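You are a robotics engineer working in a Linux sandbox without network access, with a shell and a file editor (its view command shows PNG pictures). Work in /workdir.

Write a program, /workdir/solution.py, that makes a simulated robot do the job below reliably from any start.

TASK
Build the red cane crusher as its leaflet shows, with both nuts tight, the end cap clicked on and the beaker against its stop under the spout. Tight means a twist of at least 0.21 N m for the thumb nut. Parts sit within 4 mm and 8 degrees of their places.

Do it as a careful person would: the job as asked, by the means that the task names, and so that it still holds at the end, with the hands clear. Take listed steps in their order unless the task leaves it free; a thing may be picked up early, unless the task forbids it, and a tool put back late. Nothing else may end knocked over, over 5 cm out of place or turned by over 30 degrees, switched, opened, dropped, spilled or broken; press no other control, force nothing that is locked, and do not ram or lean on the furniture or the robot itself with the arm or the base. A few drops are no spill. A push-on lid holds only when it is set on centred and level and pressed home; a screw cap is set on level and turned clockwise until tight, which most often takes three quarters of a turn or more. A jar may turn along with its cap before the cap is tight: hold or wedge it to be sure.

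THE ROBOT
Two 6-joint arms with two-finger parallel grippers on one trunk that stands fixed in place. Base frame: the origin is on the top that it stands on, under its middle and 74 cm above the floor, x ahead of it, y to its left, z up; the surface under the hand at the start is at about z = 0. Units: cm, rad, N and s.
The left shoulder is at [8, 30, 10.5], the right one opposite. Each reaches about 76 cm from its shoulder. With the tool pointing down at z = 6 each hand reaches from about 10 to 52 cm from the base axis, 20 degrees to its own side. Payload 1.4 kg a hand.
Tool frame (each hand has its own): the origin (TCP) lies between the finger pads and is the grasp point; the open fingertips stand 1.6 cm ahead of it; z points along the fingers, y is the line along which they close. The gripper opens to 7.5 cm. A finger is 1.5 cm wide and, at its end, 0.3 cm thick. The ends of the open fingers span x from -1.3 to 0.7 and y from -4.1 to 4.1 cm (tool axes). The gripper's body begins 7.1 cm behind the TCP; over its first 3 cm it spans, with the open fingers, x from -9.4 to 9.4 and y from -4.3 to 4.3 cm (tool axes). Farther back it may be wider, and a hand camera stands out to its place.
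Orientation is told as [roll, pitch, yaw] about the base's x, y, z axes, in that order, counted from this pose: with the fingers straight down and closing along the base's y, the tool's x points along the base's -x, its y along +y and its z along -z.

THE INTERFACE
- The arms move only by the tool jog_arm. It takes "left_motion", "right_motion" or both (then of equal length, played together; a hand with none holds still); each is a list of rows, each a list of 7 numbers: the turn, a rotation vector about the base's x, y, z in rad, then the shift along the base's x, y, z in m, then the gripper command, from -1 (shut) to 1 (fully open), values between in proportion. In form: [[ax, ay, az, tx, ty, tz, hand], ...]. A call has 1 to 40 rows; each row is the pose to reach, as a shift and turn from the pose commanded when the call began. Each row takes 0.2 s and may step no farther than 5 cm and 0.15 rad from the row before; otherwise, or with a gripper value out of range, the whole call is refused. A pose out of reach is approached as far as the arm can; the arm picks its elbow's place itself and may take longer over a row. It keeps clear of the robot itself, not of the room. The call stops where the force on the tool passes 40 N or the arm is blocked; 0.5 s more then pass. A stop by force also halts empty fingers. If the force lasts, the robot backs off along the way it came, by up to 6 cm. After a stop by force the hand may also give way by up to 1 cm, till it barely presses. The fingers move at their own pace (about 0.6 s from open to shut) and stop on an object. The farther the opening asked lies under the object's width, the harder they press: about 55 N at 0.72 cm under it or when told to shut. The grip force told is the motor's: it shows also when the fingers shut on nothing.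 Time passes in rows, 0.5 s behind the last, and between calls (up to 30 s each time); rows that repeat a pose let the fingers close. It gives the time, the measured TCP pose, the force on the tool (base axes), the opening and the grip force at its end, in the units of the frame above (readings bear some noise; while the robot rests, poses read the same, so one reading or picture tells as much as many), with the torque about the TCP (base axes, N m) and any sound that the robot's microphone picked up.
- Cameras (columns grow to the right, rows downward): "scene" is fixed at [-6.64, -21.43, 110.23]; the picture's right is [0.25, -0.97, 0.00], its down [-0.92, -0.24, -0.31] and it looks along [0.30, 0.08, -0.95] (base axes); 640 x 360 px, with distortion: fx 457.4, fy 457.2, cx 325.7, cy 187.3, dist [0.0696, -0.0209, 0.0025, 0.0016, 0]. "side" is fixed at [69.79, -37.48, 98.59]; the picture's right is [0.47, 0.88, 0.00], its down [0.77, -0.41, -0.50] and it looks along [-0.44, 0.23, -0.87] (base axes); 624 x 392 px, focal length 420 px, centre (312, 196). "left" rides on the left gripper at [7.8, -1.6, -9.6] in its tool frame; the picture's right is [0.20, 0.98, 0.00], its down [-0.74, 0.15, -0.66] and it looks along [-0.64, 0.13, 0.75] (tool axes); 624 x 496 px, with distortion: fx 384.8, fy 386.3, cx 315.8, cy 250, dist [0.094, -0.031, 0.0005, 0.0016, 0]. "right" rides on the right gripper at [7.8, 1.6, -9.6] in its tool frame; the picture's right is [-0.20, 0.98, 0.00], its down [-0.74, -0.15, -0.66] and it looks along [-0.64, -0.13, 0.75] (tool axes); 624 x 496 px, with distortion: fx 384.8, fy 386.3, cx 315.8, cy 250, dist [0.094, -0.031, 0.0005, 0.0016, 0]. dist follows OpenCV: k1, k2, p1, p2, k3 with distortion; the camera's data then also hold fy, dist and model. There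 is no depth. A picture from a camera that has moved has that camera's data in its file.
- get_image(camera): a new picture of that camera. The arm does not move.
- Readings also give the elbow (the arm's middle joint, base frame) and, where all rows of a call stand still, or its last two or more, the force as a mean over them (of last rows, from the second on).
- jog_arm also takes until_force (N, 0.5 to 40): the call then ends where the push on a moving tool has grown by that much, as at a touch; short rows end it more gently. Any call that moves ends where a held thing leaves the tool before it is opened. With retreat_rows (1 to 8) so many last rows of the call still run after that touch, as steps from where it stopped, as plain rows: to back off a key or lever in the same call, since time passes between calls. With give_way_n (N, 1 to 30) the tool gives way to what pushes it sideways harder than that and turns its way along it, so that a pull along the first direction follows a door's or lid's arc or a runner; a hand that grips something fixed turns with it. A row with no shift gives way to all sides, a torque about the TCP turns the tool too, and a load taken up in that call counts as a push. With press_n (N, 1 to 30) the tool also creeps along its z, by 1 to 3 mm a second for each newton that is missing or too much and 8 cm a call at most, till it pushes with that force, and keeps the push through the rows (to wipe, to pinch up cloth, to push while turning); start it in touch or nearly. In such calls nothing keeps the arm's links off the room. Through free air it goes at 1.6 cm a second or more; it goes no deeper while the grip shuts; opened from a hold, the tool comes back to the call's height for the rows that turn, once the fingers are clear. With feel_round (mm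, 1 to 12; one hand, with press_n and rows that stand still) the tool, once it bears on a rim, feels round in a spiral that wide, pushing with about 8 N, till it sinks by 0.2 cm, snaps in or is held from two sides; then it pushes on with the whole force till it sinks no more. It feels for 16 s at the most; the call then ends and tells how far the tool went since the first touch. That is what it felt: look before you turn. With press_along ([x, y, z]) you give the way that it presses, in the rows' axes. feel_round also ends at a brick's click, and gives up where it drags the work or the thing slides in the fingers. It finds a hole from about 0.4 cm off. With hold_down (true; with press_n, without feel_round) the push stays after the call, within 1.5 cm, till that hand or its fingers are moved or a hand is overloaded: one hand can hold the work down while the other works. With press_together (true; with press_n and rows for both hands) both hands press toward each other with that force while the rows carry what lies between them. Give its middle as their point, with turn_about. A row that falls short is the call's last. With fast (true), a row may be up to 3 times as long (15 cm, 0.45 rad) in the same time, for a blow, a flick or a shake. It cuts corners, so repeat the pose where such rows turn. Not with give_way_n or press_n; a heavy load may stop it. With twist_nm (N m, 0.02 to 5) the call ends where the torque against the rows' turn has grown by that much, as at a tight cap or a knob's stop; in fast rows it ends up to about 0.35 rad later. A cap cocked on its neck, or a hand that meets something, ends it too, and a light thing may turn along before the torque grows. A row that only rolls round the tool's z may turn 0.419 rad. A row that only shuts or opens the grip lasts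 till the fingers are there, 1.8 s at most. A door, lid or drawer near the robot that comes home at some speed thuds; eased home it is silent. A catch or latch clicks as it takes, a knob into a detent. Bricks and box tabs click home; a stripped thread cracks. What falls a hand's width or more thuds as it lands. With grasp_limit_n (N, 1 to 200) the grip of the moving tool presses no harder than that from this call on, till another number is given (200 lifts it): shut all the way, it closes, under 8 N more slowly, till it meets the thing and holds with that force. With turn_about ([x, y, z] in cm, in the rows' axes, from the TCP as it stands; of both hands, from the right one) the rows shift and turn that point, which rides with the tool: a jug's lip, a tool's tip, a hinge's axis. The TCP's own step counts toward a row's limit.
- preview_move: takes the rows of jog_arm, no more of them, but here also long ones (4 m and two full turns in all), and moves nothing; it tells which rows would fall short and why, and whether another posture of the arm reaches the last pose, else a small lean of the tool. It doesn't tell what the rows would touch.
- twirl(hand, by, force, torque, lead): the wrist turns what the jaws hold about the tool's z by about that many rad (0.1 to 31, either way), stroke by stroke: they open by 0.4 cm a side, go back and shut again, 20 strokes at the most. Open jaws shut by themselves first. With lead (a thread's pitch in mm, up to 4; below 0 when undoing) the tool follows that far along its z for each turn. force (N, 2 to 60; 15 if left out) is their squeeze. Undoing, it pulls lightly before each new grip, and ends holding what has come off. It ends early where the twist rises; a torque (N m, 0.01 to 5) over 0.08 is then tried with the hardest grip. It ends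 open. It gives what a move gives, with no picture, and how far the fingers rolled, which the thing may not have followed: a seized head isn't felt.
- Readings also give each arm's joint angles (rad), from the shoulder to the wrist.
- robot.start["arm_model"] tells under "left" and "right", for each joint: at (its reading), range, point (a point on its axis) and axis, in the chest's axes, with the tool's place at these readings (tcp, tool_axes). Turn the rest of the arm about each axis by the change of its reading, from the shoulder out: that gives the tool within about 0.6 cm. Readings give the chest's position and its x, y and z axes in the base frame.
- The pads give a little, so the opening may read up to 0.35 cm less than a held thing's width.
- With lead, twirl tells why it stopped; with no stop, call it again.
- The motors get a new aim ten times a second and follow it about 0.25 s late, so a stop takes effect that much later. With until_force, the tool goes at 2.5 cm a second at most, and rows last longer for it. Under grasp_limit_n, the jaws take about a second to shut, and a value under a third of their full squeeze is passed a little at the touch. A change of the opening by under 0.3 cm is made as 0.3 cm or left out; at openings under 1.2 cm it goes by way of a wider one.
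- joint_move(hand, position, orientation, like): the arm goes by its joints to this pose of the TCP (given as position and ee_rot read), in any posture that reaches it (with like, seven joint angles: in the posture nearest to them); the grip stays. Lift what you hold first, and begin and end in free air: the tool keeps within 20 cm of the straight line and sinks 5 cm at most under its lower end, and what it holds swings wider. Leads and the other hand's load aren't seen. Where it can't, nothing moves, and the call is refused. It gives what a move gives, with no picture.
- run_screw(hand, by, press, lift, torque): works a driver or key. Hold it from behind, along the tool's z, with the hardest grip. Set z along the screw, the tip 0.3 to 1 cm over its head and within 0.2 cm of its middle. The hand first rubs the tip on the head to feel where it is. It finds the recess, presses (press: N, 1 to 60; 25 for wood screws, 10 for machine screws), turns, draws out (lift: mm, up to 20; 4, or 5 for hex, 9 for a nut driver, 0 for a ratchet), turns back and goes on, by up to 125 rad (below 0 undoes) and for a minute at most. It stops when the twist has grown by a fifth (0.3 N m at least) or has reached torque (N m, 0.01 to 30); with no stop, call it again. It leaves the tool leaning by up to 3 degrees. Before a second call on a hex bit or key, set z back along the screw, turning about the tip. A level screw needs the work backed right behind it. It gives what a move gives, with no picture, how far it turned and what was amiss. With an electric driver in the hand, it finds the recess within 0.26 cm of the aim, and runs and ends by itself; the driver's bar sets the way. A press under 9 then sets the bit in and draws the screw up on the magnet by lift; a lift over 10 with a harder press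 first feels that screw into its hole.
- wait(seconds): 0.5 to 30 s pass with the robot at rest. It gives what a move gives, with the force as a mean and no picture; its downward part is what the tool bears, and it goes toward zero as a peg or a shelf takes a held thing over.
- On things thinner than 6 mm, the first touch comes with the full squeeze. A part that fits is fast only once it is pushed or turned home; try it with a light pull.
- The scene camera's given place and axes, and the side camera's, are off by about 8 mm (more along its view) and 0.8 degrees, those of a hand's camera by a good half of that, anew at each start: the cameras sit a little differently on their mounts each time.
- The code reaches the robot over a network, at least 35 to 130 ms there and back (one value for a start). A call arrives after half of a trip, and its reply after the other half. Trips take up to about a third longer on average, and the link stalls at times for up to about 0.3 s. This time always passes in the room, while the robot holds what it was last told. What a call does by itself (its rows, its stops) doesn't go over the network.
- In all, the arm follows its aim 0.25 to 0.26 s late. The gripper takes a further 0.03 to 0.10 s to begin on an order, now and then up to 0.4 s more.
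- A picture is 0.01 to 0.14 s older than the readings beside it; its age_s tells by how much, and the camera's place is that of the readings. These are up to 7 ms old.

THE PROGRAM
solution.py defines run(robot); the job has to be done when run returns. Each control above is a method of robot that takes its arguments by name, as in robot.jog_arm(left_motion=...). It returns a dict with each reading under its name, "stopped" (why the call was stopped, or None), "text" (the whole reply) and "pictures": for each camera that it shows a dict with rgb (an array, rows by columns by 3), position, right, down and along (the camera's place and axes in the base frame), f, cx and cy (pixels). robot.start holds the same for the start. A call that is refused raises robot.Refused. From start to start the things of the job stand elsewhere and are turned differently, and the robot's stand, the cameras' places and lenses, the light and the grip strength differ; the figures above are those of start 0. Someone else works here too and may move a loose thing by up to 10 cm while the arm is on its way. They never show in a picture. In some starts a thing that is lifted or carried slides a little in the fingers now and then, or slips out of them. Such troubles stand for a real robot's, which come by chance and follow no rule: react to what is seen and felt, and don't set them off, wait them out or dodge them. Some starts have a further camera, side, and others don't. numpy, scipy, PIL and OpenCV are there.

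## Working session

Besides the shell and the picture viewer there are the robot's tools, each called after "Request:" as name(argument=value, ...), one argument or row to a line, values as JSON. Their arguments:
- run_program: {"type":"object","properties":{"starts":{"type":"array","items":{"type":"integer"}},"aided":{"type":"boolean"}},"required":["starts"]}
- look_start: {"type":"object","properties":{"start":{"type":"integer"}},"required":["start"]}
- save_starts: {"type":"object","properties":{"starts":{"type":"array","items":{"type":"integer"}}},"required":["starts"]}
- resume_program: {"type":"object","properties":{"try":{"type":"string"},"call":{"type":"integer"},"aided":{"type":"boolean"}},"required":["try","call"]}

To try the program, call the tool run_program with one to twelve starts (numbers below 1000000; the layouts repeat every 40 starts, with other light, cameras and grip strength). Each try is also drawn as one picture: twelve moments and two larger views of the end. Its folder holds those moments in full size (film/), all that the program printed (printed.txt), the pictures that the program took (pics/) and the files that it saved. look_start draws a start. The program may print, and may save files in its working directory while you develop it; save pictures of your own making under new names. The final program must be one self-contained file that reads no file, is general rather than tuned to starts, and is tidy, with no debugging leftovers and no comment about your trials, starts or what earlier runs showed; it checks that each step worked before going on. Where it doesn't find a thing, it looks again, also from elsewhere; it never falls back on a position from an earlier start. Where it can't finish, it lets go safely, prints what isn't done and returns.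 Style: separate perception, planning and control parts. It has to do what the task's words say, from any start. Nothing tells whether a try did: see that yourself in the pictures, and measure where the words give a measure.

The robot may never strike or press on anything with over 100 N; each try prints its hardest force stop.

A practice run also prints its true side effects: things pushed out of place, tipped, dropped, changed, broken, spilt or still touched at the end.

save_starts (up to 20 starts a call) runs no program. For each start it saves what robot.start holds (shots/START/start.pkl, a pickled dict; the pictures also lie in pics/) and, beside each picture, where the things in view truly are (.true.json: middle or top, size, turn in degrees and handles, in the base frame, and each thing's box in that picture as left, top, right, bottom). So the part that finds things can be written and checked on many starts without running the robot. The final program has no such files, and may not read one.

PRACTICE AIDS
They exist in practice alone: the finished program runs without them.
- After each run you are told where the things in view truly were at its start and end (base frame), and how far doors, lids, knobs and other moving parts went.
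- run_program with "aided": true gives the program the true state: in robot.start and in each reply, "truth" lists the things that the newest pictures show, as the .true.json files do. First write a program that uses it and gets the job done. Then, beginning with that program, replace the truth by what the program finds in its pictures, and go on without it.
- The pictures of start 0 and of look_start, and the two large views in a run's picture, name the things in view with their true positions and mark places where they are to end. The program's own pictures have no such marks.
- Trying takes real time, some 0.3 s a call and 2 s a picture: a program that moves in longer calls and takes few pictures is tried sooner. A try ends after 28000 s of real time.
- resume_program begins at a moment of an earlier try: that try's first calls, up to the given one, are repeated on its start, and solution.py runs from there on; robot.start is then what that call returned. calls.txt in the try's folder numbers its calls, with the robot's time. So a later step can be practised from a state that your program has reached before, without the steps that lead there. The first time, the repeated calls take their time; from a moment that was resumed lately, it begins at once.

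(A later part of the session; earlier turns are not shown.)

View /workdir/tmp/a.png

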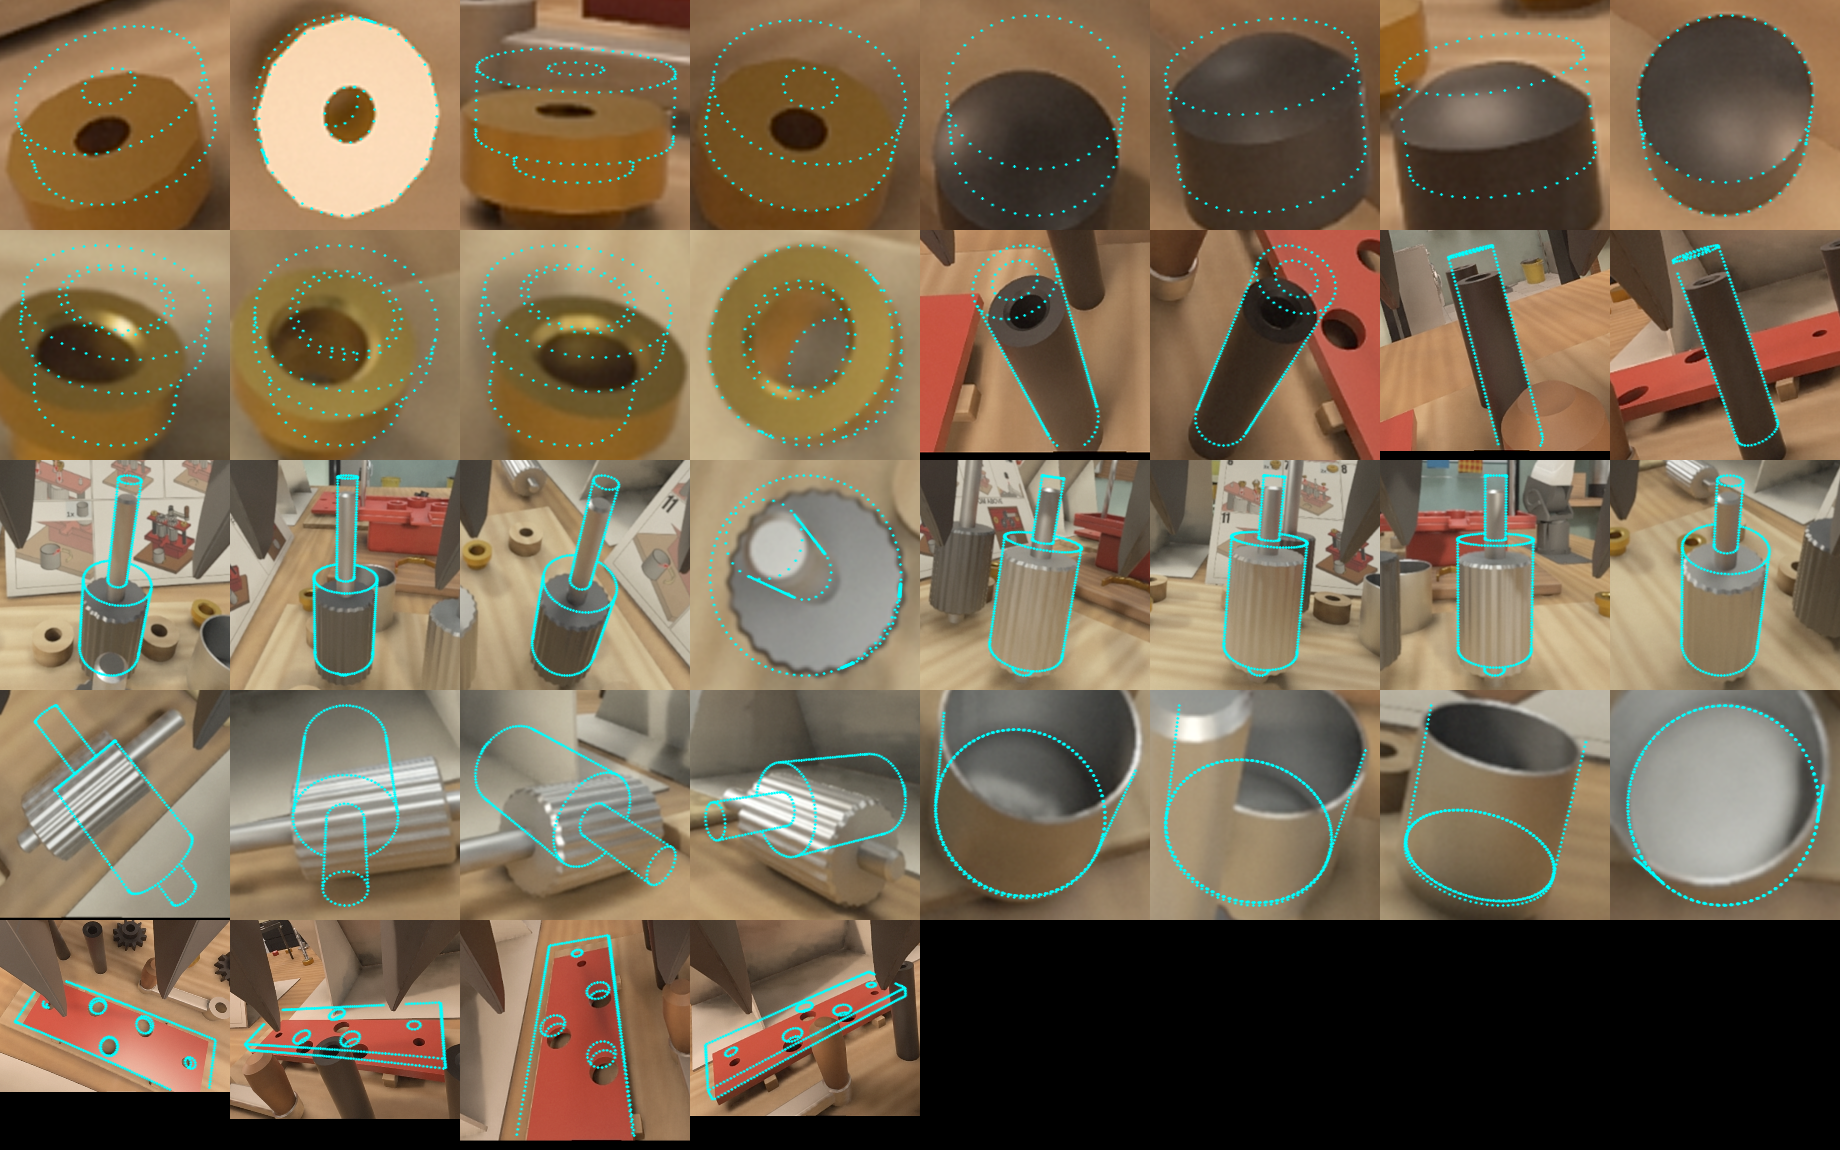

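```bash
cd /workdir; ls; wc -l src/* dev/* tmp/*.py; ls runs
```

```text
dev
mk.sh
mont.py
pics
runs
shots
solution.py
src
start0
tmp
  185 src/a_geom.py
  131 src/b_arm.py
   59 src/c_shape.py
  216 src/d_sight.py
   99 src/f_path.py
   54 dev/cal.py
   63 dev/dims.py
   79 dev/ex0.py
   63 dev/kfit.py
   33 dev/kin.py
   75 dev/sfm.py
   21 tmp/d1.py
   19 tmp/k0.py
   21 tmp/r1.py
   39 tmp/r2.py
   23 tmp/r3.py
   68 tmp/r4.py
   10 tmp/t.py
   18 tmp/truth.py
 1276 total
003_start0
004_start0
005_start0
005_start22
005_start7
006_start22
007_start22
008_start0
008_start7
```

```bash
cd /workdir; cat src/a_geom.py src/b_arm.py
```

```text
"""Builds the cane crusher with two arms. Units: cm, rad, N, s; poses are 4 x 4 matrices in the base frame."""
import itertools
from dataclasses import dataclass, field

import cv2
import numpy as np
from scipy import ndimage, sparse
from scipy.sparse.csgraph import connected_components
from scipy.spatial import ConvexHull
from scipy.spatial.transform import Rotation

X, Y, Z = np.eye(3)
DEG = np.pi / 180
HANDS = ("left", "right")


class Trouble(Exception):
    """A step did not work."""


# ======================================================================================================================
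# Geometry
# ======================================================================================================================

def norm(v, keep=False):
    return np.linalg.norm(v, axis=-1, keepdims=keep)


def unit(v):
    v = np.asarray(v, float)
    return v / np.maximum(norm(v, True), 1e-12)


def dot(a, b):
    return np.sum(a * b, axis=-1)


def wrap(angle, period=2 * np.pi):
    return (angle + period / 2) % period - period / 2


def skew(v):
    m = np.zeros(v.shape + (3,))
    m[..., 0, 1], m[..., 0, 2], m[..., 1, 2] = -v[..., 2], v[..., 1], -v[..., 0]
    return m - np.swapaxes(m, -1, -2)


def rot(vector):
    """Rotation matrices of rotation vectors."""
    vector = np.asarray(vector, float)
    angle = norm(vector)[..., None, None]
    k = skew(unit(vector))
    return np.eye(3) + np.sin(angle) * k + (1 - np.cos(angle)) * (k @ k)


def rot_about(axis, angle):
    return rot(np.asarray(angle, float)[..., None] * axis)


def rotvec(matrix):
    return Rotation.from_matrix(matrix.reshape(-1, 3, 3)).as_rotvec().reshape(matrix.shape[:-1])


def rot_onto(a, b):
    """The least rotation that takes direction a to direction b."""
    axis = np.cross(a, b)
    return rot_about(unit(axis) if norm(axis) > 1e-9 else X, np.arctan2(norm(axis), a @ b))


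def pose(position=(0, 0, 0), axes=np.eye(3)):
    position, axes = np.asarray(position, float), np.asarray(axes, float)
    t = np.zeros(np.broadcast_shapes(position.shape[:-1], axes.shape[:-2]) + (4, 4))
    t[..., :3, :3], t[..., :3, 3], t[..., 3, 3] = axes, position, 1
    return t


def inverse(t):
    axes = np.swapaxes(t[..., :3, :3], -1, -2)
    return pose(-(axes @ t[..., :3, 3:])[..., 0], axes)


def carry(t, points):
    """Points taken through one pose or many."""
    points = np.asarray(points, float)
    if points.ndim == 1:
        return t[..., :3, :3] @ points + t[..., :3, 3]
    return points @ np.swapaxes(t[..., :3, :3], -1, -2) + t[..., None, :3, 3]


def shifted(t, by):
    return pose(t[..., :3, 3] + by, t[..., :3, :3])


def nudged(t, step):
    """A pose turned about its own origin by step[:3] and shifted by step[3:]."""
    return pose(t[..., :3, 3] + step[..., 3:], rot(step[..., :3]) @ t[..., :3, :3])


def step_between(a, b):
    return np.concatenate([rotvec(b[..., :3, :3] @ np.swapaxes(a[..., :3, :3], -1, -2)),
                           b[..., :3, 3] - a[..., :3, 3]], -1)


def turn_about(point, axes):
    return pose(point - axes @ point, axes)


def yaw_of(t):
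    return np.arctan2(t[1, 0], t[0, 0])


def heading(angle):
    angle = np.asarray(angle, float)
    return np.stack([np.cos(angle), np.sin(angle), 0 * angle], -1)


def lattice(*axes):
    return np.stack(np.meshgrid(*axes, indexing="ij"), -1).reshape(-1, len(axes))


@dataclass
class Solid:
    """A box, or a cylinder along its z, with round bores along z given as (x, y, radius)."""
    at: np.ndarray
    half: np.ndarray
    round: bool
    stuff: str = ""
    bores: tuple = ()

    def moved(self, t):
        return Solid(t @ self.at, self.half, self.round, self.stuff, self.bores)

    def distance(self, points):
        """Signed distance of points, the bores left aside."""
        p = (points - self.at[:3, 3]) @ self.at[:3, :3]
        if self.round:
            d = np.stack([np.hypot(p[..., 0], p[..., 1]), np.abs(p[..., 2])], -1) - self.half[1:]
        else:
            d = np.abs(p) - self.half
        return norm(np.maximum(d, 0)) + np.minimum(d.max(-1), 0)

    def holds(self, points):
        p = (points - self.at[:3, 3]) @ self.at[:3, :3]
        inside = self.distance(points) < 0
        for x, y, radius in self.bores:
            inside &= np.hypot(p[..., 0] - x, p[..., 1] - y) > radius
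        return inside

    def span(self, eye, rays):
        """Where the rays eye + t * ray enter and leave the solid; they miss it where enter >= leave."""
        o, d = (eye - self.at[:3, 3]) @ self.at[:3, :3], rays @ self.at[:3, :3]
        d = np.where(np.abs(d) < 1e-9, 1e-9, d)
        a, b = (-self.half - o) / d, (self.half - o) / d
        enter, leave = np.minimum(a, b).max(-1), np.maximum(a, b).min(-1)
        if self.round:
            a, b = _circle_span(o[:2], d[:, :2], self.half[0])
            enter, leave = np.maximum(enter, a), np.minimum(leave, b)
        for x, y, radius in self.bores:
            a, b = _circle_span(o[:2] - (x, y), d[:, :2], radius)
            enter = np.where((a <= enter) & (enter < b), b, enter)
        return enter, leave


def _circle_span(origin, rays, radius):
    a = dot(rays, rays)
    middle = -(rays @ origin) / a
    half = np.sqrt(np.maximum(middle ** 2 - (origin @ origin - radius ** 2) / a, 0))
    return middle - half, middle + half


def tube(radius, z0, z1, stuff="", bore=0.0, at=(0, 0)):
    return Solid(pose((*at, (z0 + z1) / 2)), np.array([radius, radius, (z1 - z0) / 2]), True, stuff,
                 ((0, 0, bore),) if bore else ())


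def block(xs, ys, zs, stuff="", bores=()):
    ends = np.array([xs, ys, zs], float)
    return Solid(pose(ends.mean(1)), np.abs(ends[:, 1] - ends[:, 0]) / 2, False, stuff, tuple(bores))


def rod(a, b, radius, stuff=""):
    a, b = np.array(a, float), np.array(b, float)
    return Solid(pose((a + b) / 2, rot_onto(Z, unit(b - a))), np.array([radius, radius, norm(b - a) / 2]), True, stuff)


# ======================================================================================================================
# The robot's build
# ======================================================================================================================

SIDE = {"left": 1, "right": -1}
OTHER = {"left": "right", "right": "left"}
JOINT_LOW = np.array([-2.583, -1.536, 0.035, -1.536, 0.035, -2.059])
JOINT_HIGH = np.array([3.019, 2.059, 3.054, 1.536, 3.107, 2.059])
LINK_STEPS = np.array([[2, 0, 0], [0, 0, 26.41], [-6, 0, 24.5], [0, 0, 7.4], [0, 0, 0], [4.4, 0, 16.63]])
LINK_MASSES = ((1, (0, 0, 13), 1.5), (2, (-3, 0, 12), 1.0), (3, (0, 0, 3.7), 0.45), (5, (0, 0, 6), 1.15))
TOOL_DOWN = np.diag([-1.0, 1.0, -1.0])
FULL_OPENING = 7.5
FINGER_TIP = 1.62
FINGER_EDGE = 0.8
# The finger, level by level along the tool's z: z, x of its slanted side, thickness.
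FINGER = np.array([[-7.0, -9.3, 2.4], [-5.4, -9.3, 2.3], [-4.8, -7.5, 2.1], [-4.0, -5.8, 1.85], [-3.0, -4.5, 1.5],
                   [-1.0, -2.6, 0.75], [0.0, -1.7, 0.55], [FINGER_TIP, -0.35, 0.22]])
TRUNK = [tube(5.3, -1, 8.5), rod((1, 0, 7), (-15, 0, 53), 2.2), tube(10, 52, 74, at=(-12, 0)),
         tube(4.2, -1, 8, at=(6, 30)), tube(4.2, -1, 8, at=(6, -30)),
         block((2.3, 9.7), (20, 40), (-1, 0.4)), block((2.3, 9.7), (-40, -20), (-1, 0.4))]


def shoulder(hand):
    return np.array([6.0, 30.0 * SIDE[hand], 10.5])


def joint_axes(hand):
    return np.array([-SIDE[hand] * Z, Y, Y, Y, -SIDE[hand] * X, -SIDE[hand] * Z])


def link_frames(hand, q):
    """The frames of the six links, each at its joint, and of the tool: shape (..., 7, 4, 4)."""
    turns = rot((np.asarray(q) - [0, 0, 0, 0, np.pi / 2, 0])[..., None] * joint_axes(hand))
    frames, axes, origin = [], np.eye(3), shoulder(hand)
    for j in range(6):
        axes = axes @ turns[..., j, :, :]
        frames.append(pose(origin, axes))
        origin = origin + axes @ LINK_STEPS[j]
    return np.stack(frames + [pose(origin, axes)], -3)


def tool_pose(hand, q):
    return link_frames(hand, q)[..., 6, :, :]


def jacobian(hand, q, point=None):
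    """Turn (rows 0 to 2) and shift (rows 3 to 5) of the tool, or a point that rides on it, for each joint."""
    frames = link_frames(hand, q)
    axes = (frames[..., :6, :3, :3] @ joint_axes(hand)[..., None])[..., 0]
    point = frames[..., 6, :3, 3] if point is None else point
    return np.swapaxes(np.concatenate([axes, np.cross(axes, point[..., None, :] - frames[..., :6, :3, 3])], -1), -1, -2)


def weight_torques(hand, q):
    """The torque (N m) of the arm's own weight about each joint."""
    frames = link_frames(hand, q)
    axes = (frames[..., :6, :3, :3] @ joint_axes(hand)[..., None])[..., 0]
    torques = np.zeros(np.shape(q))
    for link, middle, mass in LINK_MASSES:
        arms = carry(frames[..., link, :, :], middle)[..., None, :] - frames[..., :6, :3, 3]
        torques += dot(np.cross(arms, -0.0981 * mass * Z), axes) * (np.arange(6) <= link)
    return torques


def joints_for(hand, t):
    """The joints that give tool poses, elbow up; NaN where out of reach."""
    x, z, side = t[..., :3, 0], t[..., :3, 2], SIDE[hand]
    wrist = t[..., :3, 3] - LINK_STEPS[5, 0] * x - LINK_STEPS[5, 2] * z - shoulder(hand)
    azimuth = np.arctan2(wrist[..., 1], wrist[..., 0])
    out, across = heading(azimuth), heading(azimuth + np.pi / 2)
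    link = unit(z - dot(z, across)[..., None] * across)
    fourth = wrist - LINK_STEPS[3, 2] * link
    radius, height = dot(fourth, out) - LINK_STEPS[0, 0], fourth[..., 2]
    upper, fore = norm(LINK_STEPS[1:3])
    cosine = (radius ** 2 + height ** 2 - upper ** 2 - fore ** 2) / (2 * upper * fore)
    bend = np.arccos(np.where(np.abs(cosine) < 1, cosine, np.nan))
    q2 = np.arctan2(radius, height) - np.arctan2(fore * np.sin(bend), upper + fore * np.cos(bend))
    q3 = bend + np.arctan2(-LINK_STEPS[2, 0], LINK_STEPS[2, 2])
    q4 = wrap(np.arctan2(dot(link, out), link[..., 2]) - q2 - q3)
    q5 = np.arccos(np.clip(-side * dot(z, across), -1, 1))
    unrolled = np.cross(across, link)
    q6 = -side * np.arctan2(dot(np.cross(unrolled, x), z), dot(unrolled, x))
    return np.stack([-side * azimuth, q2, q3, q4, q5, q6], -1)


def joint_room(q):
    """How far postures are from the joints' ends and from the stretched elbow and wrist."""
    low = np.maximum(JOINT_LOW, [-2.2, -1.3, 0.5, -1.536, 0.3, -2.059])
    high = np.minimum(JOINT_HIGH, [2.0, 2.0, 3.0, 1.536, 2.84, 2.059])
    return np.nan_to_num(np.minimum(q - low, high - q).min(-1), nan=-1.0)


def _finger_balls():
    balls, z = [], FINGER_TIP - 0.11
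    while z > -6.5:
        back, thickness = (np.interp(z, FINGER[:, 0], FINGER[:, k]) for k in (1, 2))
        radius, pitch = thickness / 2, max(0.4, thickness * 0.75)
        first, last = back + 1.2 * radius, FINGER_EDGE - radius
        balls += [(x, radius, z, radius) for x in np.linspace(first, last, int(np.ceil((last - first) / pitch)) + 1)]
        z -= pitch
    return np.array(balls)


def _row_of_balls(a, b, radius, count):
    return np.c_[np.linspace(a, b, count), np.full(count, radius)]


FINGER_BALLS = _finger_balls()
PALM_BALLS = np.c_[lattice(np.linspace(-8.2, -0.4, 5), np.linspace(-3.2, 3.2, 4), [-7.2]), np.full(20, 1.4)]
LINK_BALLS = {1: np.r_[_row_of_balls((0, 0, 0), (0, 0, 22), 3.6, 6), [[0, 0, 26.4, 4.8]]],
              2: np.r_[[[-5.5, 0, 3, 4.6]], _row_of_balls((-6, 0, 8), (-6, 0, 20), 3.4, 4), [[-6, 0, 24.5, 4.6]]],
              3: np.array([[-5.5, 0, 7.0, 3.5], [-8.0, 0, 7.4, 3.5]])}


def hand_balls(hand, opening):
    """Balls (x, y, z, radius) that fill the fingers, the gripper's body and the camera, in the tool frame."""
    finger = FINGER_BALLS + [0, opening / 2, 0, 0]
    across = -SIDE[hand] * 1.8
    return np.r_[finger, finger * [1, -1, 1, 1], PALM_BALLS, _row_of_balls((-4.4, 0, -10), (-4.4, 0, -17), 3.3, 4),
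                 [[-8, 0, -9.3, 1.7]], _row_of_balls((0, 0.2 * across, -12), (7, across, -11), 0.9, 6),
                 [[9.0, across, -10.7, 2.0]]]


def arm_balls(hand, q, riding):
    """Middles and radii of balls that fill the arm, with the balls that ride on the tool first."""
    frames = link_frames(hand, q)
    groups = [(6, riding)] + [(link, LINK_BALLS[link]) for link in (3, 2, 1)]
    return (np.concatenate([carry(frames[..., link, :, :], balls[:, :3]) for link, balls in groups], -2),
            np.concatenate([balls[:, 3] for _, balls in groups]))
```

```bash
cd /workdir; cat src/c_shape.py src/d_sight.py src/f_path.py
```

```text
# ======================================================================================================================
# The kit
# ======================================================================================================================

class Shape:
    """A part as solids: `rough` ones to keep clear of, `fine` ones whose edges are matched with pictures."""

    def __init__(self, fine, rough=None, rings=(), pitch=0.16):
        self.fine, self.rough, self.pitch = fine, rough or fine, pitch
        rows = np.concatenate([edge for solid in fine for edge in self._edges_of(solid)])
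        turn = np.linspace(0, 2 * np.pi, 8, endpoint=False)[:, None] + np.pi / 8
        around = np.cos(turn) * rows[:, None, 6:9] + np.sin(turn) * np.cross(rows[:, 3:6], rows[:, 6:9])[:, None]
        free = ~np.any([solid.holds(rows[:, None, :3] + 0.04 * around) for solid in fine], 0)
        rows[:, 6:9] = unit((around * free[..., None]).sum(1))
        rows = rows[np.isin(free.sum(1), (1, 2, 3, 5, 6, 7))]
        for radius, z in rings:
            ring = self._ring((0, 0), radius, z)
            ring[:, 6:9] = Z * (1 if z > 0 else -1)
            rows = np.r_[rows, ring]
        self.creases = rows
        self.middle = (rows[:, :3].min(0) + rows[:, :3].max(0)) / 2
        self.size = norm(rows[:, :3] - self.middle).max()

    def _ring(self, middle, radius, z):
        count = max(14, int(2 * np.pi * radius / self.pitch))
        out = heading(np.arange(count) * 2 * np.pi / count)
        return np.c_[(*middle, z) + radius * out, np.cross(Z, out), out, np.full(count, 2 * np.pi * radius / count)]

    def _line(self, a, b, out):
        count = int(norm(b - a) / self.pitch + 0.013) + 1
        share = (np.arange(count)[:, None] + 0.5) / count
        return np.c_[a + (b - a) * share, np.tile([*unit(b - a), *out, norm(b - a) / count], (count, 1))]

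    @staticmethod
    def _placed(rows, t):
        return np.c_[carry(t, rows[:, :3]), rows[:, 3:6] @ t[:3, :3].T, rows[:, 6:9] @ t[:3, :3].T, rows[:, 9]]

    def _edges_of(self, solid):
        circles = list(solid.bores) + [(0, 0, solid.half[0])] * solid.round
        edges = [self._ring((x, y), r, end * solid.half[2]) for x, y, r in circles for end in (-1, 1)]
        if not solid.round:
            for axis, a, b in itertools.product(range(3), (-1, 1), (-1, 1)):
                ends = [np.roll([end, a, b], axis) * solid.half for end in (-1, 1)]
                edges.append(self._line(*ends, np.roll(Y, axis)))
        return [self._placed(rows, solid.at) for rows in edges]

    def edges(self, eye):
        """Rows (point, tangent, outward direction, length) of the creases and of the outlines seen from `eye`."""
        rows = [self.creases]
        for solid in self.fine:
            if solid.round:
                x, y, _ = carry(inverse(solid.at), eye)
                swing = np.arccos(min(1.0, solid.half[0] / np.hypot(x, y)))
                for out in heading(np.arctan2(y, x) + np.array([-swing, swing])):
                    ends = [out * solid.half[0] + end * solid.half[2] * Z for end in (-1, 1)]
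                    rows.append(self._placed(self._line(*ends, out), solid.at))
        return np.concatenate(rows)


# ======================================================================================================================
# Perception: matching shapes with pictures
# ======================================================================================================================

def doubt(turn, shift):
    """A covariance of a pose from the spreads of its turn and of its shift."""
    return np.diag(np.r_[np.ones(3) * turn, np.ones(3) * shift] ** 2)


@dataclass(eq=False)
class Frame:
    """An uncertain pose, told in its parent's frame."""
    at: np.ndarray
    cov: np.ndarray
    parent: "Frame" = None

    def world(self):
        return self.parent.world() @ self.at if self.parent else self.at

    def chain(self):
        return [self] + (self.parent.chain() if self.parent else [])


def sample(image, pixels):
    flat = pixels.reshape(len(pixels), -1, 2).astype(np.float32)
    values = cv2.remap(image, flat, None, cv2.INTER_LINEAR, borderMode=cv2.BORDER_REPLICATE)
    return values.reshape(pixels.shape[:-1] + image.shape[2:])


class Picture:
    """A picture with its lens, its camera's frame and the balls of the robot that may hide things in it."""

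    def __init__(self, shot, frame, robot_balls):
        self.rgb, self.frame, self.robot_balls = shot["rgb"], frame, robot_balls
        self.focal = np.array([shot["f"], shot.get("fy", shot["f"])])
        self.centre = np.array([shot["cx"], shot["cy"]])
        self.dist = np.array(shot.get("dist", np.zeros(5)), float)
        self.size = np.array(self.rgb.shape[1::-1])
        self._tones = self._ridges = None

    def eye(self):
        return self.frame.world()[:3, 3]

    def project(self, points):
        """Pixels and depths of points."""
        local = carry(inverse(self.frame.world()), np.reshape(points, (-1, 3))).reshape(np.shape(points))
        x, y = np.moveaxis(np.clip(local[..., :2] / np.maximum(local[..., 2:], 0.5), -1.4, 1.4), -1, 0)
        k1, k2, p1, p2, k3 = self.dist
        r2 = x * x + y * y
        gain = 1 + r2 * (k1 + r2 * (k2 + r2 * k3))
        bent = np.stack([x * gain + 2 * p1 * x * y + p2 * (r2 + 2 * x * x),
                         y * gain + 2 * p2 * x * y + p1 * (r2 + 2 * y * y)], -1)
        return bent * self.focal + self.centre, local[..., 2]

    def slopes(self, pixels):
        """x / z and y / z in the camera's frame for pixels."""
        lens = np.array([[self.focal[0], 0, self.centre[0]], [0, self.focal[1], self.centre[1]], [0, 0, 1]])
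        return cv2.undistortPoints(np.array(pixels, float).reshape(-1, 1, 2), lens, self.dist)[:, 0]

    def on_level(self, pixels, z):
        """Where the rays of pixels meet the level z."""
        rays = np.c_[self.slopes(pixels), np.ones(len(pixels))] @ self.frame.world()[:3, :3].T
        return self.eye() + rays * ((z - self.eye()[2]) / np.minimum(rays[:, 2:], -1e-3))

    def shows(self, points, border=4, pad=0.18):
        """Which points lie in the picture and not behind the robot."""
        pixels, depth = self.project(points)
        seen = (depth > 3) & np.all((pixels > border) & (pixels < self.size - 1 - border), -1)
        middles, radii = self.robot_balls
        balls, rays = middles - self.eye(), points[seen] - self.eye()
        along = unit(rays) @ balls.T
        behind = ((dot(balls, balls) - along ** 2 < (radii + pad) ** 2) & (along > 0) & (along < norm(rays, True))
                  & (norm(balls) > radii + 2.5))
        seen[seen] = ~behind.any(1)
        return seen

    def tones(self):
        """Log brightness and two log colour ratios, smoothed."""
        if self._tones is None:
            mix = np.array([[0.3, 0.5, 0.2], [1.3, -1.3, 0.0], [0.45, 0.45, -0.9]], np.float32)
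            tones = np.log(self.rgb.astype(np.float32) + 22) @ mix.T
            self._tones = cv2.GaussianBlur(tones, (0, 0), 0.8)
        return self._tones

    def ridges(self):
        """Each pixel's edge as a vector at twice its angle, of a length that levels off at one."""
        if self._ridges is None:
            gx, gy = (cv2.Scharr(self.tones(), cv2.CV_32F, d, 1 - d, scale=1 / 32) for d in (1, 0))
            xx, yy, xy = (cv2.GaussianBlur(dot(a, b), (0, 0), 0.7) for a, b in ((gx, gx), (gy, gy), (gx, gy)))
            floor = max(0.022 ** 2, 3 * np.percentile((xx + yy)[::4, ::4], 30))
            around = cv2.GaussianBlur(xx + yy, (0, 0), 2.5)
            self._ridges = np.dstack([xx - yy, 2 * xy]) / (floor + 0.6 * (xx + yy) + 0.6 * around)[..., None]
        return self._ridges

    def forget(self):
        self._tones = self._ridges = None


def unhidden(points, eye, solids):
    """Which points no solid hides from the eye."""
    seen = np.ones(len(points), bool)
    if len(points):
        middle = points.mean(0)
        reach, sight = norm(points - middle).max(), middle - eye
        for solid in solids:
            offset = solid.at[:3, 3] - eye
            if norm(offset - sight * np.clip(offset @ sight / (sight @ sight), 0, 1)) < reach + norm(solid.half):
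                enter, leave = solid.span(eye, points - eye)
                seen &= ~((enter < leave - 1e-6) & (enter < 1) & (leave > 0))
    return seen


class Outline:
    """The edges of a shape that a picture should show."""

    def __init__(self, picture, shape, frame, screens=()):
        self.picture, self.frame = picture, frame
        at = frame.world()
        eye = carry(inverse(at), picture.eye())
        rows = shape.edges(eye)
        stride = max(1, int(2.5 * norm(eye - shape.middle) / picture.focal[0] / shape.pitch))
        rows = rows[::stride]
        rows = rows[unhidden(rows[:, :3] + 0.025 * rows[:, 6:9], eye, shape.fine)]
        whole = len(rows)
        points = carry(at, rows[:, :3] + 0.025 * rows[:, 6:9])
        seen = picture.shows(points)
        seen[seen] = unhidden(points[seen], picture.eye(), screens)
        self.rows, self.share = rows[seen], seen.sum() / max(whole, 1)
        self.stride = stride

    def lay(self):
        """Points, pixels, normals in the picture and weights of the edge samples, as the frames stand now."""
        at = self.frame.world()
        points = carry(at, self.rows[:, :3])
        pixels, _ = self.picture.project(points)
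        along = (self.picture.project(points + 0.01 * self.rows[:, 3:6] @ at[:3, :3].T)[0] - pixels) / 0.01
        weights = np.minimum(1.0, norm(along) * self.rows[:, 9] * self.stride / 4)
        return points, pixels, unit(along)[:, ::-1] * [1, -1], weights

    def scores(self, reach=0, step=1.0):
        """The summed edge response for each shift in the picture, on a square of `reach` steps, and the weight."""
        _, pixels, normals, weights = self.lay()
        if not len(pixels):
            return np.zeros((2 * reach + 1,) * 2, np.float32), 0.0
        steps = np.arange(-reach, reach + 1) * step
        found = sample(self.picture.ridges(), pixels[:, None] + lattice(steps, steps)[:, ::-1])
        twice = np.c_[normals[:, 0] ** 2 - normals[:, 1] ** 2, 2 * normals.prod(1)] * weights[:, None]
        return np.einsum("nsk,nk->s", found, twice.astype(np.float32)).reshape(len(steps), -1), weights.sum()

    def misses(self, reach):
        """Points, normals and weights of the samples, with how many pixels off the nearest good edge lies."""
        points, pixels, normals, weights = self.lay()
        steps = np.arange(-reach - 1.0, reach + 1.25, 0.5)
        line = pixels[:, None] + steps[:, None] * normals[:, None]
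        aside = 1.2 * normals[:, None, ::-1] * [1, -1]
        tones = sum(sample(self.picture.tones(), line + k * aside) for k in (-1, 0, 1)) / 3
        slope, steps = norm(tones[:, 2:] - tones[:, :-2]), steps[1:-1]
        peak = (slope[:, 1:-1] >= slope[:, :-2]) & (slope[:, 1:-1] > slope[:, 2:])
        merit = peak * np.sqrt(slope[:, 1:-1]) * np.exp(-0.8 * (steps[1:-1] / reach) ** 2)
        row, k = np.arange(len(points)), merit.argmax(1) + 1
        before, top, after = (slope[row, k + d] for d in (-1, 0, 1))
        miss = steps[k] + 0.25 * (after - before) / np.maximum(2 * top - before - after, 1e-6)
        return points, normals, weights * peak.any(1) * top ** 2 / (top ** 2 + 0.025 ** 2), np.clip(miss, -9, 9)

    def pulls(self, points, normals):
        """For each frame on which the samples depend, how its step moves them along their normals (pixels)."""
        camera = self.picture.frame.world()
        local = carry(inverse(camera), points)
        rate = np.c_[normals, -dot(normals, local[:, :2]) / local[:, 2]] * self.picture.focal[0] / local[:, 2:]
        rate = rate @ camera[:3, :3].T
        mine, cameras = self.frame.chain(), self.picture.frame.chain()
        for frame in mine + cameras:
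            sign = (frame in mine) - (frame in cameras)
            if sign:
                axes = frame.parent.world()[:3, :3] if frame.parent else np.eye(3)
                yield frame, sign * np.c_[np.cross(points - frame.world()[:3, 3], rate) @ axes, rate @ axes]


def agreement(outlines):
    """How well outlines lie on edges, from about 0 to 1, and how much edge there is to tell by."""
    total, weight = np.sum([(0.0, 0.0)] + [(s[0, 0], w) for s, w in (o.scores() for o in outlines)], 0)
    return total / (weight + 2), weight


def settle(outlines, priors=None, reaches=(4, 3, 2.5, 2, 2), keep=True):
    """Moves the frames so that the outlines lie on edges. With `keep`, what was learnt goes into their covariances."""
    outlines = [o for o in outlines if len(o.rows) > 3]
    frames = list(dict.fromkeys(f for o in outlines for f in o.frame.chain() + o.picture.frame.chain()))
    frames = [f for f in frames if f.cov is not None]
    priors = {f: (priors or {}).get(f, f.at) for f in frames}
    slots = {f: np.arange(6) + 6 * k for k, f in enumerate(frames)}
    for reach in reaches if frames else ():
        rates, weights, misses = [], [], []
        for outline in outlines:
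            points, normals, weight, miss = outline.misses(reach)
            rate = np.zeros((len(points), 6 * len(frames)))
            for frame, pull in outline.pulls(points, normals):
                if frame in slots:
                    rate[:, slots[frame]] = pull
            rates.append(rate), misses.append(miss), weights.append(weight / (1 + weight.sum() / 150))
        rates, weights, misses = (np.concatenate(a) for a in (rates, weights, misses))
        stiffness = sparse.block_diag([np.linalg.inv(f.cov) for f in frames]).toarray()
        back = stiffness @ np.concatenate([step_between(f.at, priors[f]) for f in frames])
        step = np.zeros(len(back))
        for width in (0.6, 0.4, 0.3):
            trust = weights / (1 + ((misses - rates @ step) / (width * reach)) ** 2) ** 1.5
            knowledge = stiffness + rates.T @ (rates * trust[:, None])
            step = np.linalg.solve(knowledge, back + rates.T @ (trust * misses))
        for frame in frames:
            frame.at = nudged(frame.at, step[slots[frame]])
    if keep and frames:
        cov = np.linalg.inv(knowledge)
        for frame in frames:
            frame.cov = cov[np.ix_(slots[frame], slots[frame])]


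# ======================================================================================================================
# Planning
# ======================================================================================================================

class Space:
    """What one arm, with what rides on its tool, has to keep clear of."""

    def __init__(self, hand, riding, solids, other_arm):
        self.hand, self.riding, self.solids, self.other_arm = hand, riding, solids, other_arm

    def clearance(self, q, enough=4.0):
        """The least gap in each posture, told up to `enough`. The robot's own parts count as 1.5 cm larger."""
        q = np.atleast_2d(q)
        points, radii = arm_balls(self.hand, q, self.riding)
        count, upper = len(self.riding), len(LINK_BALLS[1])
        gap = np.minimum(enough, (points[..., 2] - radii).min(1))
        tool = points[:, :count].mean(1)
        tool_reach = (norm(points[0, :count] - tool[0]) + radii[:count]).max() + enough

        def meet(solid, last, pad):
            near = np.flatnonzero(solid.distance(tool) < tool_reach + pad)
            if len(near):
                gap[near] = np.minimum(gap[near], (solid.distance(points[near, :count]) - radii[:count]).min(1) - pad)
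            np.minimum(gap, (solid.distance(points[:, count:last]) - radii[count:last]).min(1) - pad, out=gap)

        for solid in self.solids:
            meet(solid, None, 0.0)
        for solid in TRUNK:
            meet(solid, -upper, 1.5 if solid.round else 0.0)
        large = np.flatnonzero(radii > 0.5)
        hand = large[large < count + len(LINK_BALLS[3])]
        for mine, (others, sizes) in ((hand, (points[:, -upper:], radii[-upper:])), (large, self.other_arm)):
            apart = (dot(points[:, mine], points[:, mine])[..., None] + dot(others, others)[..., None, :]
                     - 2 * points[:, mine] @ np.swapaxes(others, -1, -2))
            gap = np.minimum(gap, (np.sqrt(np.maximum(apart, 0)) - radii[mine, None] - sizes).min((1, 2)) - 1.5)
        wrist = points[:, count:count + len(LINK_BALLS[3])].mean(1)
        ahead = dot(wrist - shoulder(self.hand), heading(-SIDE[self.hand] * q[:, 0]))
        return np.where((joint_room(q) > 0) & (ahead > 11.5), gap, -1.0)

    def line_is_free(self, a, b, margin):
        sweep = np.abs(b - a) @ [50, 45, 40, 24, 17, 13]
        share = np.linspace(0, 1, int(sweep / 2.5) + 2)[:, None]
        return all(self.clearance(a + (b - a) * part, margin + 0.1).min() >= margin
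                   for part in (share[len(share) // 8::4], share) if len(part))

    def path(self, start, goal, rng):
        """Postures from start to goal between which the joints may go straight."""
        ends = self.clearance(np.array([start, goal])).min()
        for margin in (2.2, 1.3, 0.6):
            least = min(margin, ends - 0.1)
            if least < margin and margin > 1.5 and ends > 1.4:
                continue
            if self.line_is_free(start, goal, least):
                return [start, goal]
            way = self._grow(start, goal, least, rng)
            if way:
                return self._shorten(way, least, rng)
        raise Trouble(f"no free way for the {self.hand} arm")

    def _grow(self, start, goal, margin, rng):
        weights = np.array([2.0, 2.0, 1.7, 1.0, 0.7, 0.4])
        trees = [([start], [-1]), ([goal], [-1])]
        for _ in range(12):
            samples = start + (goal - start) * rng.uniform(-0.1, 1.1, (40, 1)) + rng.normal(0, 0.3, (40, 6))
            samples[:, 1:4] -= rng.uniform(0, 1, (40, 1)) * [0.3, 0.45, 0.0]
            for sample in samples[self.clearance(samples) > margin + 0.5][:14]:
                joined = []
                for nodes, parents in trees:
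                    for k in np.argsort(norm((np.array(nodes) - sample) * weights))[:2]:
                        if self.line_is_free(nodes[k], sample, margin):
                            nodes.append(sample)
                            parents.append(k)
                            joined.append(len(nodes) - 1)
                            break
                if len(joined) == 2:
                    halves = [[], []]
                    for half, (nodes, parents), k in zip(halves, trees, joined):
                        while k >= 0:
                            half.append(nodes[k])
                            k = parents[k]
                    return halves[0][::-1] + halves[1][1:]
        return None

    def _shorten(self, way, margin, rng):
        k = 1
        while k < len(way) - 1:
            if self.line_is_free(way[k - 1], way[k + 1], margin):
                del way[k]
                continue
            middle = (way[k - 1] + way[k + 1]) / 2
            for share in (0.6, 0.3):
                tried = way[k] + share * (middle - way[k])
                if all(self.line_is_free(tried, way[k + d], margin) for d in (-1, 1)):
                    way[k] = tried
                    break
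            k += 1
        return way
```

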